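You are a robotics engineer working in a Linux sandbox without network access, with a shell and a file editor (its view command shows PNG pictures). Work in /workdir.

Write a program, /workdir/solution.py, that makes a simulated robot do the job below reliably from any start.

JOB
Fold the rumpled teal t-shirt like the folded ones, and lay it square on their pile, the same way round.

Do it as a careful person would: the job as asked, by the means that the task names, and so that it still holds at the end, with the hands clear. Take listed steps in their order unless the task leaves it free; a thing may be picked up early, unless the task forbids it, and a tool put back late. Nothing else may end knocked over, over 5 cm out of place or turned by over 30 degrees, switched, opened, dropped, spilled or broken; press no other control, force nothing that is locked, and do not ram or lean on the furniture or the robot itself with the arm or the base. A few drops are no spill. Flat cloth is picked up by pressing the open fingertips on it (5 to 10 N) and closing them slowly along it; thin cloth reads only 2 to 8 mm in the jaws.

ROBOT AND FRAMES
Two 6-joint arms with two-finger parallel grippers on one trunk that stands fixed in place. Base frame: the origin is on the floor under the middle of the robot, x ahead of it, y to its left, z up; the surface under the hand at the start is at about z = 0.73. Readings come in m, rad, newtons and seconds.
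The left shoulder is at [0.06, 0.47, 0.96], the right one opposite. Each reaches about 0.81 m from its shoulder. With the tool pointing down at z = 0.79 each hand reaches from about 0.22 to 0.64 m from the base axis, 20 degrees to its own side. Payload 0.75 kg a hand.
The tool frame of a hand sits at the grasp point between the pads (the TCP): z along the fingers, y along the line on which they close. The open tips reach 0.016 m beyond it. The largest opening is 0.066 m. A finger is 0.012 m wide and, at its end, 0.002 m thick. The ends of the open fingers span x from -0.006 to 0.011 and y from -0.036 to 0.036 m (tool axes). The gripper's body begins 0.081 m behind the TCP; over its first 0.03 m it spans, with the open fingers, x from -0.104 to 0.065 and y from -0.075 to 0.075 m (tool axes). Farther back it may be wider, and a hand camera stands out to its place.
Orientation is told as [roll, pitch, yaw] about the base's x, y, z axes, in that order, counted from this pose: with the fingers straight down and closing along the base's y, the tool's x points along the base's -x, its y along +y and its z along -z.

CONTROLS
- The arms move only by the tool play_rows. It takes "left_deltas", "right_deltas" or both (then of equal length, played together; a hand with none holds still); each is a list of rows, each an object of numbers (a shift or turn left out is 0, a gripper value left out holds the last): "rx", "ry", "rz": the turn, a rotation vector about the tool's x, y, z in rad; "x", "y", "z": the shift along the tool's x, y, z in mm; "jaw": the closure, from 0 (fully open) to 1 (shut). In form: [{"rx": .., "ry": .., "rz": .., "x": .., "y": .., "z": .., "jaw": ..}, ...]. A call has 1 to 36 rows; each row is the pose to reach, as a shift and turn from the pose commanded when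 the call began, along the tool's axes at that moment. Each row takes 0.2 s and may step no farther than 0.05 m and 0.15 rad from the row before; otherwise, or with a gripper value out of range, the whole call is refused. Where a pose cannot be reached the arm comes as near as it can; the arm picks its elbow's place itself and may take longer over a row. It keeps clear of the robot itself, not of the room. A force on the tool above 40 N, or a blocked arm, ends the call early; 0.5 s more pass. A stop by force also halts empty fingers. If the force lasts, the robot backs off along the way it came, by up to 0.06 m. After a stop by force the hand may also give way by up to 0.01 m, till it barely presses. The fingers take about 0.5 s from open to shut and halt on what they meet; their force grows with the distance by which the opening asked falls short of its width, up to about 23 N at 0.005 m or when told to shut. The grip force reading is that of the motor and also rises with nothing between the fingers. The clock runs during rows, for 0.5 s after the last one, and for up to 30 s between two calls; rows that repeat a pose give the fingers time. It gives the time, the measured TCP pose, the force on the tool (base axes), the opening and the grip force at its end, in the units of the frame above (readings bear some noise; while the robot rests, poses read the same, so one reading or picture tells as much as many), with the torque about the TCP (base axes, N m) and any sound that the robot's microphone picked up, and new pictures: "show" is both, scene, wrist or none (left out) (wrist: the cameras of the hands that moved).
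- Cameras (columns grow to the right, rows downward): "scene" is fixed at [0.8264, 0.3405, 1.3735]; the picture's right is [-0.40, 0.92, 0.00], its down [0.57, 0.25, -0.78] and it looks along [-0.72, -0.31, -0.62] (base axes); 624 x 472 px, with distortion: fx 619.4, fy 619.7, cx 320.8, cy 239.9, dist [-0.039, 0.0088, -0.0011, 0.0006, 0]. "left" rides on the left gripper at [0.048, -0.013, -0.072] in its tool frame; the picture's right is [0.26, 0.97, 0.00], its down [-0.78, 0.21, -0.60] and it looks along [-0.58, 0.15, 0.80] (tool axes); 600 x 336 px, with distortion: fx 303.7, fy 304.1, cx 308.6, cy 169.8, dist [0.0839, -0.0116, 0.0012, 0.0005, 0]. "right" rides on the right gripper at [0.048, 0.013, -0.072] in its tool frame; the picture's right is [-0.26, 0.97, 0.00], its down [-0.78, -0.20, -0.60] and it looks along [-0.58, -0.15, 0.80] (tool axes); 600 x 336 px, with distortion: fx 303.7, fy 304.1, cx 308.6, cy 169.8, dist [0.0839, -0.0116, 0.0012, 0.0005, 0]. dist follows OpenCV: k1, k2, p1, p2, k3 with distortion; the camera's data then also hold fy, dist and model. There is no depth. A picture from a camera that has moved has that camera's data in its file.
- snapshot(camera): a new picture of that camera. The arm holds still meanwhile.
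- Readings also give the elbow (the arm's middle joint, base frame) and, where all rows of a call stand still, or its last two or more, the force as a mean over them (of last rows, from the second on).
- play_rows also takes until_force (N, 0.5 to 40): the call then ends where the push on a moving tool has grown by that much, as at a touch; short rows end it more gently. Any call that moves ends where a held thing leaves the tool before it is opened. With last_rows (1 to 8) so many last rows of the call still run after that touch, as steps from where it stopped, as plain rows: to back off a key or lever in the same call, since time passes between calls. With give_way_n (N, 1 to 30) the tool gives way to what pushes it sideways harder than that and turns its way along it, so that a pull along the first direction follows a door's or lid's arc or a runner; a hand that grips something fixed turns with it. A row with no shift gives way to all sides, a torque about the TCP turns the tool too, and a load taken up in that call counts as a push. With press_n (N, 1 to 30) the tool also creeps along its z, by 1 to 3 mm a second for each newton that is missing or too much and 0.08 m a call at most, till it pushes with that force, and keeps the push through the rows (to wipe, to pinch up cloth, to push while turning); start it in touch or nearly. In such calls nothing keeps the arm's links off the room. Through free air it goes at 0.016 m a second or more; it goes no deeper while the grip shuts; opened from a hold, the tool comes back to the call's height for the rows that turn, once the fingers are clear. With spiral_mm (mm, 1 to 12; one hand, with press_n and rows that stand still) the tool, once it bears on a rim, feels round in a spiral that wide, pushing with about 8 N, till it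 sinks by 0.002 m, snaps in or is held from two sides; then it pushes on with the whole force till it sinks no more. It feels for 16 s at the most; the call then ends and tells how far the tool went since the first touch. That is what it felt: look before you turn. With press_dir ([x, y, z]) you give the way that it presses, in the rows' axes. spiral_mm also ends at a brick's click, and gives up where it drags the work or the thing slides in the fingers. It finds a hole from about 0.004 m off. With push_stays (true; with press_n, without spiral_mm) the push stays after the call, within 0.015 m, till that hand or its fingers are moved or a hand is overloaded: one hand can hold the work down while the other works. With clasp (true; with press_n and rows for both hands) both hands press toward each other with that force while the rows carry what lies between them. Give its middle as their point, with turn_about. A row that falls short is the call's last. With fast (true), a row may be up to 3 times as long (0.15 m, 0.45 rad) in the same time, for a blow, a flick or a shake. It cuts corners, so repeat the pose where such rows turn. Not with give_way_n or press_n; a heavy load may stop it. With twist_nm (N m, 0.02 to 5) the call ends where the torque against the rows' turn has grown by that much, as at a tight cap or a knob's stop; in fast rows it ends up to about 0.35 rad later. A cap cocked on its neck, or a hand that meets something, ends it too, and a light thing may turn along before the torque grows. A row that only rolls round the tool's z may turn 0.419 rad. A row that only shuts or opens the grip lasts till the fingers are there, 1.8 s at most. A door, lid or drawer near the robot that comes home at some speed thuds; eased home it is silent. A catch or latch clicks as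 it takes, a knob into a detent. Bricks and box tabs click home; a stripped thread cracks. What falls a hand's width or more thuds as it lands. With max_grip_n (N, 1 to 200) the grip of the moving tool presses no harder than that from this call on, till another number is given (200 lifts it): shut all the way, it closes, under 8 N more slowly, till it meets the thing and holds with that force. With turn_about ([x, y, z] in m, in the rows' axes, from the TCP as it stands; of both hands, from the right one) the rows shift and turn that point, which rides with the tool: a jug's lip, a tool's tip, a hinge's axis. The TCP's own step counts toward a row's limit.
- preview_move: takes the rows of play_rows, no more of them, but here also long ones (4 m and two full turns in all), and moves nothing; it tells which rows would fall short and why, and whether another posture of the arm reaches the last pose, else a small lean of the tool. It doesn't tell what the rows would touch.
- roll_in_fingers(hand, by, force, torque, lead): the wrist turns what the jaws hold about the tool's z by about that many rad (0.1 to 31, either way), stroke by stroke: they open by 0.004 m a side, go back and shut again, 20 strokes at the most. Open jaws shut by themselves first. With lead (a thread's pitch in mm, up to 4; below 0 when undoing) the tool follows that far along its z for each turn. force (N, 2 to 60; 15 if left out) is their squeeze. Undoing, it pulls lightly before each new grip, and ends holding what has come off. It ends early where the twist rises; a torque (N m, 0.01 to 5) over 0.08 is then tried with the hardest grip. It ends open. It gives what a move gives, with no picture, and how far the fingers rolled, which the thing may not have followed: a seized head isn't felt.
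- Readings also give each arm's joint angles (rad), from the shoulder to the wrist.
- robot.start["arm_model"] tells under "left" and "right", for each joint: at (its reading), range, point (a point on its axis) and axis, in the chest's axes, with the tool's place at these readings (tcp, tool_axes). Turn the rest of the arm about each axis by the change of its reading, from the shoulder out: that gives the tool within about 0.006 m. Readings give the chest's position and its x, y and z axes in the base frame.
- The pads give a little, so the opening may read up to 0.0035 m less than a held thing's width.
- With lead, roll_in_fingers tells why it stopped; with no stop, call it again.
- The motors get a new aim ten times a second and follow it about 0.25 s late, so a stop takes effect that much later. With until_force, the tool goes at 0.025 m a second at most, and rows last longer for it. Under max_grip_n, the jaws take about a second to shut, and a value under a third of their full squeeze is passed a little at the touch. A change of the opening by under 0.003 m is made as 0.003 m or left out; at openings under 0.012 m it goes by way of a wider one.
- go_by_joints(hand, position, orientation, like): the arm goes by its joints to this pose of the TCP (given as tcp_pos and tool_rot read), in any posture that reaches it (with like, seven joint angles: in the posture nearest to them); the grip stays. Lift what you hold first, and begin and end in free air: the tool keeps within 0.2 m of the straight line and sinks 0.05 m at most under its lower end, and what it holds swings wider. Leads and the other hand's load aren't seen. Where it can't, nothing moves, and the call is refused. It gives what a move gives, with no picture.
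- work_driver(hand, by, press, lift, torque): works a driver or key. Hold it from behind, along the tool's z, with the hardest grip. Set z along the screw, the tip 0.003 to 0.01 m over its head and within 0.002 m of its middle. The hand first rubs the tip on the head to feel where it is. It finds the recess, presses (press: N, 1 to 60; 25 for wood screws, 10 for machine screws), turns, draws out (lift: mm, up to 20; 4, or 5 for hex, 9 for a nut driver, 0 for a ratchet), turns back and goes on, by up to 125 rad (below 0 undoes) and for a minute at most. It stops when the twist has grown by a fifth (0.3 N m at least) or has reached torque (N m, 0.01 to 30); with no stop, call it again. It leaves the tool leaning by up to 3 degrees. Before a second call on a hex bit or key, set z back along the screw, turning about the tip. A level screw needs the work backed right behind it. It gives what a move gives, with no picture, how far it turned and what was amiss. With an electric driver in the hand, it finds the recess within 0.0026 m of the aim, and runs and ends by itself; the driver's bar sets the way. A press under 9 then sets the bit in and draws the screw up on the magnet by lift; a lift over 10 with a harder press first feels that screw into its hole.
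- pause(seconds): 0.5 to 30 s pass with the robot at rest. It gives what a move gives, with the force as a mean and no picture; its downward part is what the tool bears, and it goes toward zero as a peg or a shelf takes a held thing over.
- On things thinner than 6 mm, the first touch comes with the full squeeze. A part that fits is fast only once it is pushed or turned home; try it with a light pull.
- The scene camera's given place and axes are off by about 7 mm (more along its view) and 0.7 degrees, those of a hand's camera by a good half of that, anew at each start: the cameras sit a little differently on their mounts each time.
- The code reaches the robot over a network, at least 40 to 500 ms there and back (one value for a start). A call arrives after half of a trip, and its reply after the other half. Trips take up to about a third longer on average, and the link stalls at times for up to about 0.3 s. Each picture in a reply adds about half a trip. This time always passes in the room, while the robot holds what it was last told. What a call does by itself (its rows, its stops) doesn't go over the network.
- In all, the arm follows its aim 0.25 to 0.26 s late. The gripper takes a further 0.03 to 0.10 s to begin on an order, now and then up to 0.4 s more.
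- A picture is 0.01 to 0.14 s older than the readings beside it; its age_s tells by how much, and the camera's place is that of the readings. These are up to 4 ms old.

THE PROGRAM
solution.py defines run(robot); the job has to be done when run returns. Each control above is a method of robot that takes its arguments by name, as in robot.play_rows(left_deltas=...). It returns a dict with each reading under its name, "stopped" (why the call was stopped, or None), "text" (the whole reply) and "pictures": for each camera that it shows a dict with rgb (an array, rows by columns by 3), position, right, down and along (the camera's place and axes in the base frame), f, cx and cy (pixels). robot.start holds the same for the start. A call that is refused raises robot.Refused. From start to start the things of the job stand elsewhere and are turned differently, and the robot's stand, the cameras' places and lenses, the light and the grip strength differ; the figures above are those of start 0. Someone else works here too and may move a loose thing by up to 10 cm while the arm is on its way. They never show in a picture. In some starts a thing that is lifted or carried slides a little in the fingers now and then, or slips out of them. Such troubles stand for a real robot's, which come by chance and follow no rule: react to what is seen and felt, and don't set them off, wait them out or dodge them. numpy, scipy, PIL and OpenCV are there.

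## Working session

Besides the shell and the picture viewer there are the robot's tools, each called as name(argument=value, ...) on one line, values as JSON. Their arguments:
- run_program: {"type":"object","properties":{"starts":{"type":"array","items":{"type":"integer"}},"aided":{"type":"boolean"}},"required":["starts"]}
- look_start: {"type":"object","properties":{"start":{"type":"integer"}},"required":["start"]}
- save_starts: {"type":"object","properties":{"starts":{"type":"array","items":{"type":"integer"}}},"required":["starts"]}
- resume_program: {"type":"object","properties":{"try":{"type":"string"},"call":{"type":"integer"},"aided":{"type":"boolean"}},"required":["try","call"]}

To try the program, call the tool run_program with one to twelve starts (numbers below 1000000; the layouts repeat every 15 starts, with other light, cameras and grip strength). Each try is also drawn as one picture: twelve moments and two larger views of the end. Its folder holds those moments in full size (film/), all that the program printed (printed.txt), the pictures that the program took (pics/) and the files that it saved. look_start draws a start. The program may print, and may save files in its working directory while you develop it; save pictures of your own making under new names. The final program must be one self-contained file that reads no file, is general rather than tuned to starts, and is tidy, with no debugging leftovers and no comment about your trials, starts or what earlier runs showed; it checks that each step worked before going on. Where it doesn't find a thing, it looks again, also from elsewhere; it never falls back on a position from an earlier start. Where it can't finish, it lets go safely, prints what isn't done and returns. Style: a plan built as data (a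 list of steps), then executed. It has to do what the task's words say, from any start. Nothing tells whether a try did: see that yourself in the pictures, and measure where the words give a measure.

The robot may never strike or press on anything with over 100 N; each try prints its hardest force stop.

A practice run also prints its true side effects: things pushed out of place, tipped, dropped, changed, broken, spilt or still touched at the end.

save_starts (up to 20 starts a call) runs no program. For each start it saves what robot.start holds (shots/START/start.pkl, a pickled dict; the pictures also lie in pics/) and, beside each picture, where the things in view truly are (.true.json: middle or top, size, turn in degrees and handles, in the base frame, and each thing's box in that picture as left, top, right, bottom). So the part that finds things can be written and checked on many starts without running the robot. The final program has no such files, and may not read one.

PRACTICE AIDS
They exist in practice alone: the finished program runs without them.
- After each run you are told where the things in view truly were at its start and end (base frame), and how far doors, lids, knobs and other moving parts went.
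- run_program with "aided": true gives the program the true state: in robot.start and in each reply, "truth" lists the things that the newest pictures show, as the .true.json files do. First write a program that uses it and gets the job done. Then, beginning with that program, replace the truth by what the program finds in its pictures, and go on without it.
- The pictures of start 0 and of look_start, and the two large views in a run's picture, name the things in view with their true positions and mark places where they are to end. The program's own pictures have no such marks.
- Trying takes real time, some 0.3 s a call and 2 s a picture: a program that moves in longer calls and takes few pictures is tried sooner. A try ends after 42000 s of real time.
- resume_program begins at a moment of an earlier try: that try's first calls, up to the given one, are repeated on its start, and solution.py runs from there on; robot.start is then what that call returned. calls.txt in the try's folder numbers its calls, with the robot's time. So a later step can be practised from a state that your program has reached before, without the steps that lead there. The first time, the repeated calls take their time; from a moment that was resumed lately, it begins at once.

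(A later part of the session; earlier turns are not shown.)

View /workdir/viz/a.png

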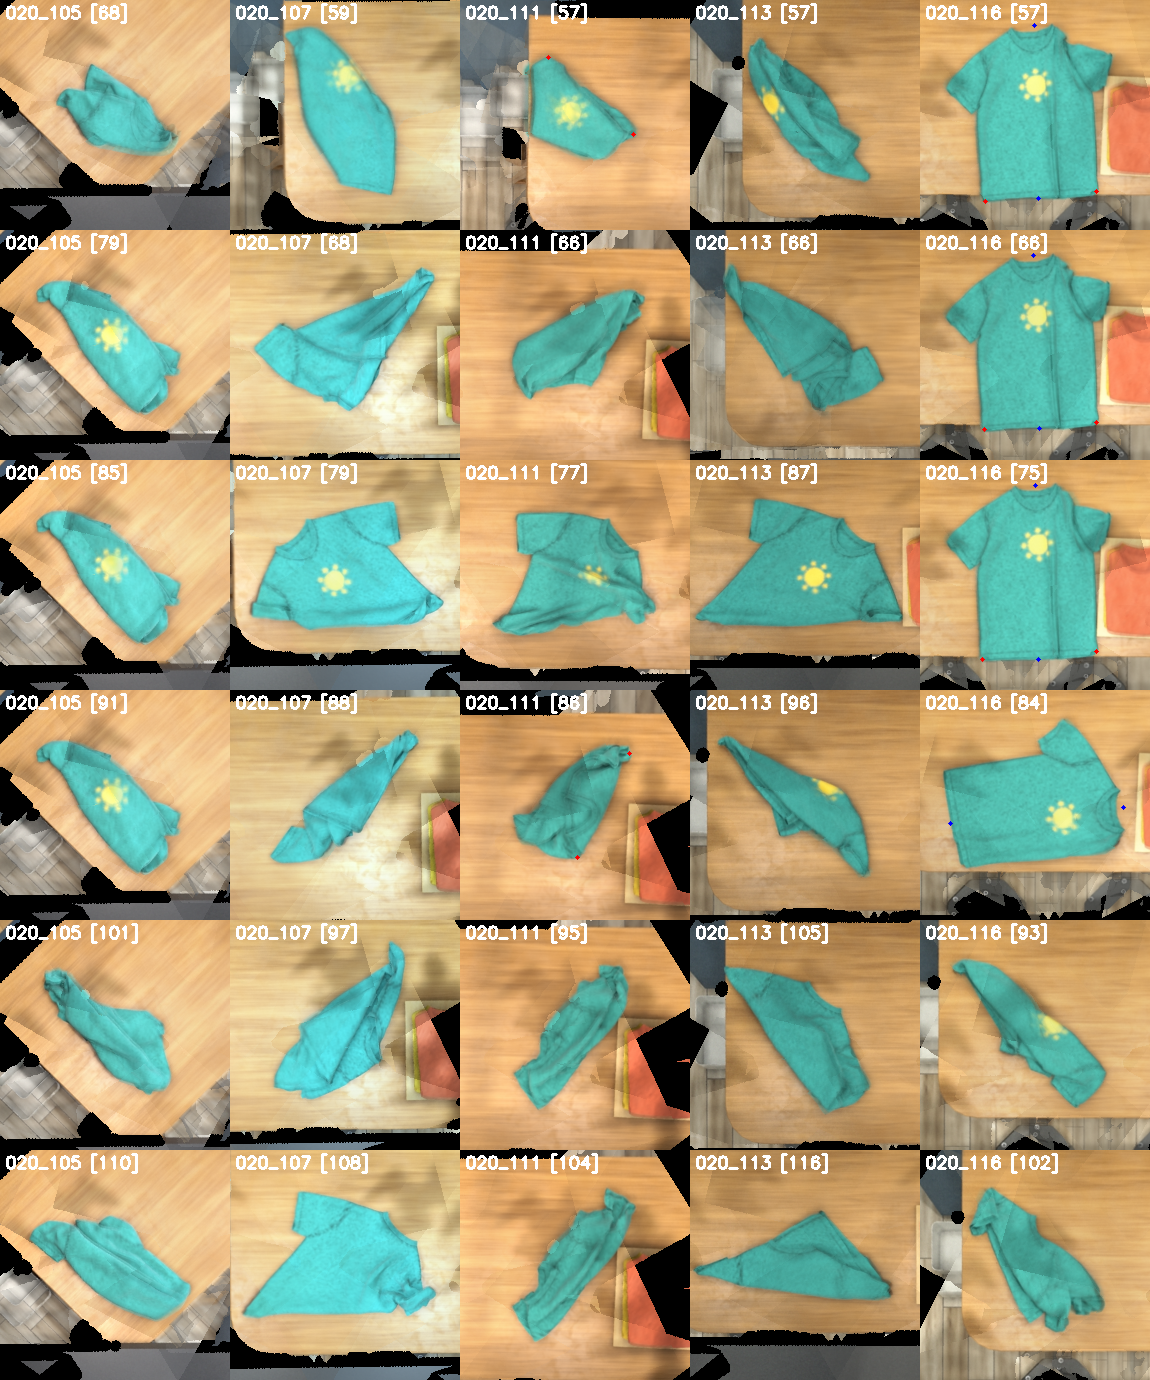

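```bash
cd /workdir; wc -l src/*.py; cat src/p1_arm.py
```

```text
  267 src/p1_arm.py
  260 src/p2_view.py
  267 src/p3_find.py
  210 src/p4_plan.py
  507 src/p5_job.py
 1511 total
"""Fold the teal t-shirt like the ones on the pile and lay it square on top of them.

The arms are first calibrated against the grain of the table. The shirt is shaken out, laid flat by
its hem, folded under on both sides and halved. It takes both hands to lay it down neatly, so the
pile is drawn within their reach on its board and slid back afterwards. After every step the robot
looks at the shirt and goes on from the furthest step of PLAN whose result it sees.

Points on the table are complex numbers x + iy in the base frame; a direction is one of length 1.
"""
from collections import namedtuple
from functools import partial

import cv2
import numpy as np
from scipy.spatial.transform import Rotation

TABLE_Z = 0.73
UP = np.array([0.0, 0.0, 1.0])


class Setback(Exception):
    """A step did not work out."""


class OutOfReach(Setback):
    """A step cannot be done where the shirt lies now."""


# ---------------------------------------------------------------- geometry

def at(point, z):
    point = np.asarray(point)
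    return np.stack(np.broadcast_arrays(point.real, point.imag, z), -1).astype(float)


def flat(position):
    return position[..., 0] + 1j * position[..., 1]


def unit(vector):
    return vector / np.abs(vector)


def turn(vector):
    return Rotation.from_rotvec(vector).as_matrix()


def turn_between(first, second):
    """The rotation vector, in the axes of `first`, that leads to `second`."""
    return Rotation.from_matrix(first.T @ second).as_rotvec()


def excess(value):
    return np.maximum(value, 0.0) ** 2


FINGERS_DOWN = np.diag([-1.0, 1.0, -1.0])


def tool_axes(yaw, pitch=0.0, roll=0.0):
    """The hand's camera faces `yaw`; the fingers lean ahead by `pitch` and to the left by `roll`."""
    angles = np.stack(np.broadcast_arrays(yaw, -np.asarray(pitch), roll), -1)
    matrices = Rotation.from_euler("ZYX", angles.reshape(-1, 3)).as_matrix()
    return matrices.reshape(angles.shape[:-1] + (3, 3)) @ FINGERS_DOWN


# ---------------------------------------------------------------- arms

ELBOW = np.array([0.0596, 0.0, 0.3])
UPPER_ARM, ELBOW_OFFSET = np.linalg.norm(ELBOW), np.arctan2(ELBOW[0], ELBOW[2])
FOREARM, HAND, FINGERTIP, JAW_SPAN = 0.3, 0.2, 0.016, 0.066
WRIST_REACH, FULL_STRETCH = 0.58, 0.598
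STAND_FRONT, STAND_TOP = 0.175, 0.85
GRIPPER_BODY = np.array([(x, side * y, z) for side in (1, -1) for x, y, z in (
    (0.068, 0.03, -0.081), (0.03, 0.075, -0.081), (-0.03, 0.075, -0.081), (-0.104, 0.03, -0.081),
    (-0.118, 0.02, -0.12), (0.07, 0.02, -0.12), (0.0, 0.055, -0.04), (0.0, 0.04, -HAND))])
# Expected size of an arm's errors: joint offsets, shift and tilt of its base, shift and turn of its camera.
ERROR_SIZES = np.array([0.01, 0.01, 0.012, 0.04, 0.04, 0.07] + [0.004, 0.004, 0.012, 0.004, 0.004]
                       + [0.004] * 3 + [0.007] * 3)
ARM_ERRORS = 11

Pose = namedtuple("Pose", "position axes")


def gripper_body(position, axes):
    return position[..., None, :] + GRIPPER_BODY @ np.swapaxes(axes, -1, -2)


class Arm:
    """Kinematics of one arm, and the difference between where it reads and where it truly is."""

    def __init__(self, name, side):
        self.name, self.side = name, side
        self.shoulder = np.array([0.06, 0.47 * side, 0.96])
        self.errors = np.zeros(len(ERROR_SIZES))
        self.opening = JAW_SPAN
        self.read = self.angles = self.width = self.command = self.goal = self.trim = self.fingers = None

    def take_reading(self, reply):
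        axes = Rotation.from_euler("xyz", reply[f"{self.name}_tool_rot"]).as_matrix() @ FINGERS_DOWN
        self.read = Pose(np.array(reply[f"{self.name}_tcp_pos"]), axes)
        self.angles = np.delete(reply[f"{self.name}_joint angles"], 2)
        self.angles[[0, 3, 5]] *= -self.side
        self.width = reply[f"{self.name}_gripper_width"]

    def stay(self):
        """Take the place where the hand has come to rest as the one commanded."""
        self.command, self.goal, self.trim = self.read, self.pose(), np.zeros(3)

    def settle(self):
        """From now on make up for how far the hand rests from its goal; False if that is too far."""
        miss = self.goal.position - self.pose().position
        close = np.linalg.norm(miss) < 0.035
        self.trim = self.trim + close * miss
        return close

    def links(self, angles):
        """A point on each joint's axis, that axis, and the pose of the tool."""
        position, axes, points, hinges = self.shoulder, np.eye(3), [], []
        for angle, hinge, link in zip(angles, np.eye(3)[[2, 1, 1, 2, 1, 2]],
                                      (0 * UP, ELBOW, FOREARM * UP, 0 * UP, 0 * UP, HAND * UP)):
            points.append(position)
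            hinges.append(axes @ hinge)
            axes = axes @ turn(angle * hinge)
            position = position + axes @ link
        return np.array(points), np.array(hinges), Pose(position, axes)

    def solve(self, position, axes):
        """Joint angles for any number of poses, and the distance of the wrist from the shoulder."""
        wrist = position - HAND * axes[..., 2] - self.shoulder
        distance = np.linalg.norm(wrist, axis=-1)
        swing = np.angle(flat(wrist))
        bend = np.arccos(np.clip((distance ** 2 - UPPER_ARM ** 2 - FOREARM ** 2) / (2 * UPPER_ARM * FOREARM), -1, 1))
        lean = np.arctan2(np.abs(flat(wrist)), wrist[..., 2]) - np.angle(UPPER_ARM + FOREARM * np.exp(1j * bend))
        out = np.exp(1j * swing)
        forearm = np.stack([at(out * np.cos(lean + bend), -np.sin(lean + bend)), at(1j * out, 0.0),
                            at(out * np.sin(lean + bend), np.cos(lean + bend))], -2)
        hand = forearm @ axes
        return np.stack([swing, lean - ELBOW_OFFSET, bend + ELBOW_OFFSET,
                         np.arctan2(hand[..., 1, 2], hand[..., 0, 2]), np.arccos(np.clip(hand[..., 2, 2], -1, 1)),
                         np.arctan2(hand[..., 2, 1], -hand[..., 2, 0])], -1), distance

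    def strain(self, position, axes, floor=TABLE_Z):
        """Grows from 0 as a pose nears the arm's limits or the gripper nears the floor or the stand."""
        angles, distance = self.solve(position, axes)
        body = gripper_body(position, axes)
        off_stand = np.minimum(np.maximum(body[..., 0] - STAND_FRONT, body[..., 2] - STAND_TOP).min(-1),
                               np.maximum(position[..., 0] - STAND_FRONT - 0.01, position[..., 2] - STAND_TOP))
        return (excess((distance - WRIST_REACH) / 0.015) + excess((np.abs(angles[..., 0]) - 1.6) / 0.2)
                + excess((angles[..., 1] - 1.12) / 0.07)
                + excess((angles[..., 2] - 2.9) / 0.12) + excess((np.abs(angles[..., 3]) - 2.0) / 0.4)
                + excess((angles[..., 4] - 2.0) / 0.12) + excess((0.45 - angles[..., 4]) / 0.2)
                + excess((np.abs(angles[..., 5]) - 2.8) / 0.15)
                + excess((floor + 0.03 - body[..., 2].min(-1)) / 0.012) + excess((0.037 - off_stand) / 0.01))

    def error_slope(self, angles, point):
        """How each of the errors shifts and turns something that rides on the hand at this point."""
        points, hinges, tool = self.links(angles)
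        eye, zero = np.eye(3), np.zeros((3, 3))
        tilt = np.cross(eye[:2], point - at(0.4, TABLE_Z)).T
        return np.block([[np.cross(hinges, point - points).T, eye, tilt, tool.axes, zero],
                         [hinges.T, zero, eye[:, :2], zero, tool.axes]])

    def corrected(self, pose, angles, sign):
        twist = sign * self.error_slope(angles, pose.position)[:, :ARM_ERRORS] @ self.errors[:ARM_ERRORS]
        return Pose(pose.position + twist[:3], turn(twist[3:]) @ pose.axes)

    def pose(self):
        """Where the tool truly is."""
        return self.corrected(self.read, self.angles, 1)

    def aim(self, pose):
        """The pose to command so that the tool truly comes to this one, as far as the arm is long enough."""
        position, axes = self.corrected(pose, self.solve(*pose)[0], -1)
        wrist = position + self.trim - HAND * axes[:, 2] - self.shoulder
        return Pose(position + self.trim - wrist * max(1 - FULL_STRETCH / np.linalg.norm(wrist), 0.0), axes)


# ---------------------------------------------------------------- motion

ROW_SHIFT, ROW_TURN, ROWS_PER_CALL, FAST_PACE = 0.045, 0.135, 36, 3

# Where the hands go next ({arm: Pose}), how wide they open on the way, and in how many rows at least.
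Way = namedtuple("Way", "poses opening rows", defaults=(None, 1))


def rows_needed(first, second):
    return max(np.linalg.norm(second.position - first.position) / ROW_SHIFT,
               np.linalg.norm(turn_between(first.axes, second.axes)) / ROW_TURN)


def straight(arm, start, end, share):
    return Pose(start.position + share * (end.position - start.position),
                start.axes @ turn(share * turn_between(start.axes, end.axes)))


def by_joints(arm, start, end, share):
    """Between two poses in free air; the hand does not dip on the way."""
    first, last = arm.solve(*start)[0], arm.solve(*end)[0]
    position, axes = arm.links(first + share * (last - first))[2]
    lowest = min(start.position[2] + share * (end.position[2] - start.position[2]), 1.0)
    return Pose(position + max(lowest - position[2], 0.0) * UP, axes)


class Body:
    """Moves both arms through true poses and keeps their readings."""

    def __init__(self, robot):
        self.robot = robot
        self.arms = self.left, self.right = Arm("left", 1), Arm("right", -1)
        self.reply = robot.start
        for arm in self.arms:
            arm.take_reading(robot.start)
            arm.stay()

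    def move(self, *ways, between=straight, show=None, **options):
        """Go through the ways; returns why the robot stopped early, or None."""
        arms = [arm for arm in self.arms if any(arm in way.poses for way in ways)]
        paths = {arm: [(arm.goal, arm.opening)] for arm in arms}
        pace = FAST_PACE if options.get("fast") else 1
        for way in ways:
            ends = {arm: (paths[arm][-1][0], way.poses.get(arm) or paths[arm][-1][0]) for arm in arms}
            samples = [[between(arm, *ends[arm], k / 8) for k in range(9)] for arm in arms]
            count = max(way.rows, int(np.ceil(8 / pace * max(rows_needed(*pair) for poses in samples
                                                             for pair in zip(poses, poses[1:])))))
            for arm in arms:
                before = paths[arm][-1][1]
                after = way.opening if way.opening is not None and arm in way.poses else before
                paths[arm] += [(between(arm, *ends[arm], k / count), before + (after - before) * k / count)
                               for k in range(1, count + 1)]
        return self.play({arm: path[1:] for arm, path in paths.items()}, pace, show, **options)

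    def play(self, paths, pace, show, **options):
        length = len(next(iter(paths.values())))
        for first in range(0, length, ROWS_PER_CALL):
            call = dict(options)
            if show and first + ROWS_PER_CALL >= length:
                call["show"] = show
            for arm, path in paths.items():
                call[f"{arm.name}_deltas"] = self.rows(arm, path[first:first + ROWS_PER_CALL], pace)
            self.reply = self.robot.play_rows(**call)
            for arm in self.arms:
                arm.take_reading(self.reply)
            short = [arm for arm in paths if any(key.startswith(f"{arm.name} hand out") for key in self.reply)]
            behind = max(np.linalg.norm(arm.read.position - arm.command.position) for arm in paths) > 0.04
            stopped = self.reply["stopped"] or ("a hand fell short" if short and behind else None)
            for arm in paths if stopped else short:
                arm.stay()
            if stopped:
                return stopped
        return None

    @staticmethod
    def rows(arm, path, pace):
        origin, rows = arm.command, []
        for arm.goal, arm.opening in path:
            aim = arm.aim(arm.goal)
            arm.command = straight(arm, arm.command, aim, 1 / max(rows_needed(arm.command, aim) / (1.08 * pace), 1))
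            numbers = [*1000 * origin.axes.T @ (arm.command.position - origin.position),
                       *turn_between(origin.axes, arm.command.axes), np.clip(1 - arm.opening / JAW_SPAN, 0, 1)]
            rows.append(dict(zip(("x", "y", "z", "rx", "ry", "rz", "jaw"), map(float, numbers))))
        return rows

    def views(self):
        """The hand cameras' pictures of the last reply."""
        pictures = self.reply.get("pictures") or {}
        return [View(arm, pictures[arm.name]) for arm in self.arms if arm.name in pictures]
```

```bash
cd /workdir; cat src/p4_plan.py
```

```text
# ---------------------------------------------------------------- choosing poses

# Postures for looking, the same for both hands but mirrored: x, y, z, yaw, pitch, roll.
OVERVIEWS = [(0.48, 0.14, 1.15, 0.6, -0.6, -0.6), (0.4, 0.3, 1.2, 0.4, -0.4, -0.4), (0.28, 0.29, 1.2, 0.7, -0.7, -0.3)]
SURVEY = [(0.3, 0.27, 1.15, 1.8, -0.8, -0.5), (0.53, 0.24, 1.05, 1.8, -0.8, 0.5), (0.38, 0.15, 1.25, 0.8, -0.5, -0.6),
          *OVERVIEWS, (0.41, 0.13, 0.98, -0.5, -0.4, -0.6), (0.5, 0.2, 0.98, -1.0, -0.3, 0.5),
          (0.57, 0.25, 0.98, -2.3, -0.1, 0.4), (0.54, 0.13, 0.98, -2.7, -0.2, 0.3), (0.54, 0.29, 0.98, -2.6, 0.1, 0.0),
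          (0.37, 0.13, 1.25, -2.7, -0.9, 0.5), (0.29, 0.22, 1.15, 2.4, -0.8, -0.6)]


def posture(arm, x, y, z, yaw, pitch, roll):
    return Pose(np.array([x, y * arm.side, z]), tool_axes(yaw * arm.side, pitch, roll * arm.side))


def vantage(sample, points, z, earlier):
    """A pose from which the camera of a sample view sees these points whole, sharply and from a new side."""
    arm, random = sample.arm, np.random.default_rng(len(earlier))
    yaw, pitch, roll, distance, across, down = random.uniform(
        (-np.pi, -1.0, -0.7, 0.25, -0.25, -0.25), (np.pi, 0.6, 0.7, 0.6, 0.25, 0.05), (30000, 6)).T
    axes = tool_axes(yaw, pitch, roll)
    camera = axes @ sample.mount.axes
    sight = np.einsum("nij,nj->ni", camera, at(across + 1j * down, 1.0))
    origin = at(points.mean(), z) - distance[:, None] * sight
    position = origin - axes @ sample.mount.position
    free = np.pad(~arm.fingers[1:-1, 1:-1], 1).astype(np.uint8)
    margin = cv2.remap(cv2.distanceTransform(free, cv2.DIST_L2, 3),
                       sample.pixels_of((at(points, z) - origin[:, None]) @ camera), None, cv2.INTER_NEAREST)
    slant = flat(sight) / -sight[:, 2]
    cost = (arm.strain(position, axes, 0.88) + excess((0.97 - position[:, 2]) / 0.02) + excess((position[:, 0] - 0.72) / 0.03)
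            + excess(-position[:, 1] * arm.side / 0.03) + excess((18 - margin) / 6).sum(1)
            + 5 * distance + np.abs(slant) ** 2 + 0.03 * ((arm.solve(position, axes)[0] - arm.angles) ** 2).sum(1))
    for view in earlier:
        ray = at(points.mean(), z) - view.camera().position
        cost += 4 * np.exp(-np.abs(slant - flat(ray) / -ray[2]) ** 2 / 0.4 ** 2)
    return Pose(position[cost.argmin()], axes[cost.argmin()])


# Fingertips with cloth between them: their middle and height, the line from the right hand to the left,
# how far apart they are, and how far the fingers had best lean ahead, square to that line.
Hold = namedtuple("Hold", "middle z line span lean", defaults=(0.0, 0.0))


def tip_of(arm, hold):
    return at(hold.middle + arm.side * hold.line * hold.span / 2, hold.z)


def pinches(first, second):
    """The two ways of taking a pair of points, one with each hand."""
    return [Hold((first + second) / 2, TABLE_Z, sign * unit(first - second), np.abs(first - second)) for sign in (1, -1)]


class Leans:
    """Attitudes that a hand may take on a line of cloth, and what it costs to pinch in one and twist to another.

    The hand can pinch where its fingertips are nearly level. `care` tells how much twisting the cloth matters,
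    `stride` how far a joint may turn from one hold to the next.
    """

    def __init__(self, yaws, pitches, rolls, care, stride):
        self.stride = stride
        yaw, pitch, self.roll = (part.ravel() for part in np.meshgrid(yaws, pitches, rolls))
        self.axes = tool_axes(yaw, pitch, self.roll)
        self.level = np.flatnonzero((np.abs(self.roll) < np.where(np.hypot(yaw, pitch) < 0.35, 0.31, 0.01))
                                    & (np.abs(pitch) < 0.8) & (care * np.abs(yaw) < 2))
        self.awkward = (care * yaw ** 2 + pitch ** 2 + excess((np.abs(pitch) - 0.6) / 0.1) + 90 * self.roll ** 2)[self.level]
        self.twist = care * (1 - self.axes[self.level, 0] @ self.axes[:, 0].T)


ROUGH = Leans([0.0], np.linspace(-0.9, 0.9, 13), np.linspace(-1.4, 1.4, 9), 6, 3.0)
WRY = Leans(np.linspace(-0.3, 0.3, 3), np.linspace(-0.75, 0.75, 11), np.linspace(-0.3, 0.3, 5), 6, 3.0)
FINE = Leans(np.linspace(-0.9, 0.9, 13), np.linspace(-0.9, 0.9, 13), np.linspace(-1.5, 1.5, 21), 6, 1.2)
LOOSE = Leans(np.linspace(-1.5, 1.5, 13), np.linspace(-0.9, 0.9, 13), np.linspace(-1.5, 1.5, 11), 0.4, 1.5)


def crowding(arm, hold, axes):
    """Grows from 0 as the gripper's body nears the plane halfway to the other hand."""
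    span = np.asarray(hold.span)[..., None]
    inward = -arm.side * flat(gripper_body(-FINGERTIP * axes[..., 2], axes)) / np.asarray(hold.line)[..., None, None]
    return (span > 0) * excess((inward.real.max(-1) + 0.014 - span / 2) / 0.005)


def route(arm, holds, leans):
    """How hard it is to pinch at the first hold and go through the others, and the hand's axes at each.

    The fields of the holds may be arrays, to weigh many moves at once.
    """
    totals, attitudes = [], []
    for facing in (1, -1):
        total, chosen, angles = 0, [], []
        for hold in holds:
            axes = ((tool_axes(np.angle(facing * hold.line)) @ FINGERS_DOWN)[..., None, :, :]
                    @ (leans.axes if chosen else leans.axes[leans.level]))
            tip = tip_of(arm, hold)[..., None, :]
            cost = 3 * arm.strain(tip - FINGERTIP * axes[..., 2], axes) + 3 * crowding(arm, hold, axes)
            if chosen:
                cost = (cost + 0.25 * (facing * leans.roll + np.asarray(hold.lean)[..., None]) ** 2)[..., None, :] + leans.twist
                axes = np.take_along_axis(axes, cost.argmin(-1)[..., None, None], -3)
                total = total + cost.min(-1)
            else:
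                total = cost + leans.awkward
            chosen.append(axes)
            angles.append(arm.solve(tip - FINGERTIP * axes[..., 2], axes)[0])
        totals.append(total + 10 * excess(np.abs(np.diff(angles, axis=0)) - leans.stride).sum((0, -1)))
        attitudes.append(np.stack(chosen, -3))
    totals, attitudes = np.concatenate(totals, -1), np.concatenate(attitudes, -4)
    return totals.min(-1), np.take_along_axis(attitudes, totals.argmin(-1)[..., None, None, None, None], -4)[..., 0, :, :, :]


def effort(arms, holds, leans=ROUGH):
    """A rough measure of how hard these moves are; the hands should not cross."""
    return sum(route(arm, holds, leans)[0] for arm in arms) + (len(arms) > 1) * excess((-holds[0].line.imag - 0.2) / 0.15)


def gap(poses):
    """The least distance between the middle lines of the two arms."""
    lines = []
    for arm, pose in poses.items():
        joints = arm.links(arm.solve(*pose)[0])[0]
        lines.append(np.r_[np.linspace(joints[2], joints[4], 7), np.linspace(joints[4], pose.position, 5)])
    return np.linalg.norm(lines[0][:, None] - lines[1], axis=-1).min() if len(lines) > 1 else np.inf


# The poses of the hands at each hold, and the number of the hold at which the cloth hangs before it is laid down.
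Move = namedtuple("Move", "cost holds poses hang")


def plan_move(arms, lift, lay, leans=FINE):
    holds = lift + lay
    cost, poses = 0, [{} for _ in holds]
    for arm in arms:
        own, attitudes = route(arm, holds, leans)
        for hold, axes, stop in zip(holds, attitudes, poses):
            stop[arm] = Pose(tip_of(arm, hold) - FINGERTIP * axes[:, 2], axes)
        cost += own
    return Move(cost + sum(excess((0.135 - gap(stop)) / 0.01) for stop in poses), holds, poses, len(lift))


def swing_between(first, last):
    """The angle from one line of the hands to another, the way round that does not cross the arms."""
    return np.angle(last / 1j) - np.angle(first / 1j)


def lifting(pinch, hang, clear):
    """Holds that take the cloth from the pinch straight up by `clear` and then round to where it hangs."""
    swing = swing_between(pinch.line, hang.line)
    count = max(3, int(np.ceil(abs(swing) / 0.45)))
    return [pinch] + [Hold(pinch.middle + share * (hang.middle - pinch.middle),
                           pinch.z + max(np.sqrt(share) * (hang.z - pinch.z), clear), pinch.line * np.exp(1j * share * swing),
                           pinch.span + share * (hang.span - pinch.span), share * hang.lean)
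                      for share in np.arange(count) / count]


# How cloth is laid down by dragging it: the span of the hands; their way, as distance still to go and
# height; the outline that the cloth will have, as distance behind the hands + i * place along their line;
# and how far it is first lifted straight up.
Drape = namedtuple("Drape", "span way outline clear", defaults=(0.06,))


def drape_holds(drape, middle, line, trail, floor=TABLE_Z):
    return [Hold(middle - 1j * line * trail * behind, floor + height, line, drape.span, 0.5 * trail)
            for behind, height in drape.way]


def plan_drape(arms, room, pinch, drape, trail, afterwards, leans=FINE):
    """The best move that takes the cloth at the pinch and lays it down again within the room.

    The cloth comes to lie ahead of the hands' line if `trail` is 1 and behind it if -1. `afterwards` tells how
    hard the next step would be, given a function that places points of the drape's outline on the table.
    """
    middles = ROOM_GRID.points[::4, ::4][room[::4, ::4] > 0]
    middles, lines = (part.ravel() for part in np.meshgrid(middles, 1j * np.exp(1j * np.radians(np.arange(-96, 97, 6)))))

    def place(local):
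        return middles + lines * (local.imag - 1j * trail * local.real)

    margin = ROOM_GRID.sample(room, place(drape.outline[:, None]))
    cost = (excess((0.015 - margin) / 0.012) + 0.15 * excess(1 - margin / 0.06)).sum(0)
    cost += 0.3 * swing_between(pinch.line, lines) ** 2
    stretch = sum(excess((np.linalg.norm(tip_of(arm, hold) - arm.shoulder, axis=-1) - 0.72) / 0.03)
                  for hold in drape_holds(drape, middles, lines, trail) for arm in arms)
    best = np.argsort(cost + stretch)[:1600]
    best = np.r_[best[:100], best[100::3]]
    middles, lines, cost = middles[best], lines[best], cost[best]
    cost = cost + afterwards(place)
    holds = drape_holds(drape, middles, lines, trail)
    rough = cost + effort(arms, [pinch._replace(line=pinch.line + 0 * lines) if leans is FINE else holds[-1]] + holds)
    moves = []
    for k in np.argsort(rough)[:8]:
        holds = drape_holds(drape, middles[k], lines[k], trail)
        move = plan_move(arms, lifting(pinch, holds[0], drape.clear), holds, leans)
        moves.append(move._replace(cost=move.cost + cost[k]))
    return min(moves, key=lambda move: move.cost)


def poking(arm, points, z, inward):
    """A move in one attitude that sets the end of the shut fingers on each point; they lean toward `inward`."""
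    axes = tool_axes(*(part.ravel() for part in np.meshgrid(
        np.linspace(-np.pi, np.pi, 48, endpoint=False), np.linspace(-1.1, 1.1, 23), np.linspace(-1.1, 1.1, 23))))
    ends = np.array([(-0.006, 0.0, FINGERTIP), (0.011, 0.0, FINGERTIP)]) @ np.swapaxes(axes, -1, -2)
    end = np.take_along_axis(ends, ends[..., 2].argmin(-1)[:, None, None], 1)[:, 0]
    lean = (flat(axes[..., 2]) / inward).real / -axes[:, 2, 2]
    way = at(np.linspace(points[0], points[-1], 4), z)[:, None] - end
    angles = arm.solve(way, axes)[0]
    cost = (arm.strain(way, axes).sum(0) + excess((0.45 - lean) / 0.05) + 3 * (1 + axes[:, 2, 2])
            + 0.5 * (flat(axes[..., 0]) / inward).real ** 2 + 0.02 * ((angles[0] - arm.angles) ** 2).sum(1)
            + 10 * excess(np.abs(np.diff(angles, axis=0)) - 1).sum((0, 2)))
    best = cost.argmin()
    return Move(cost[best], points, [{arm: Pose(at(point, z) - end[best], axes[best])} for point in points], 0)
```

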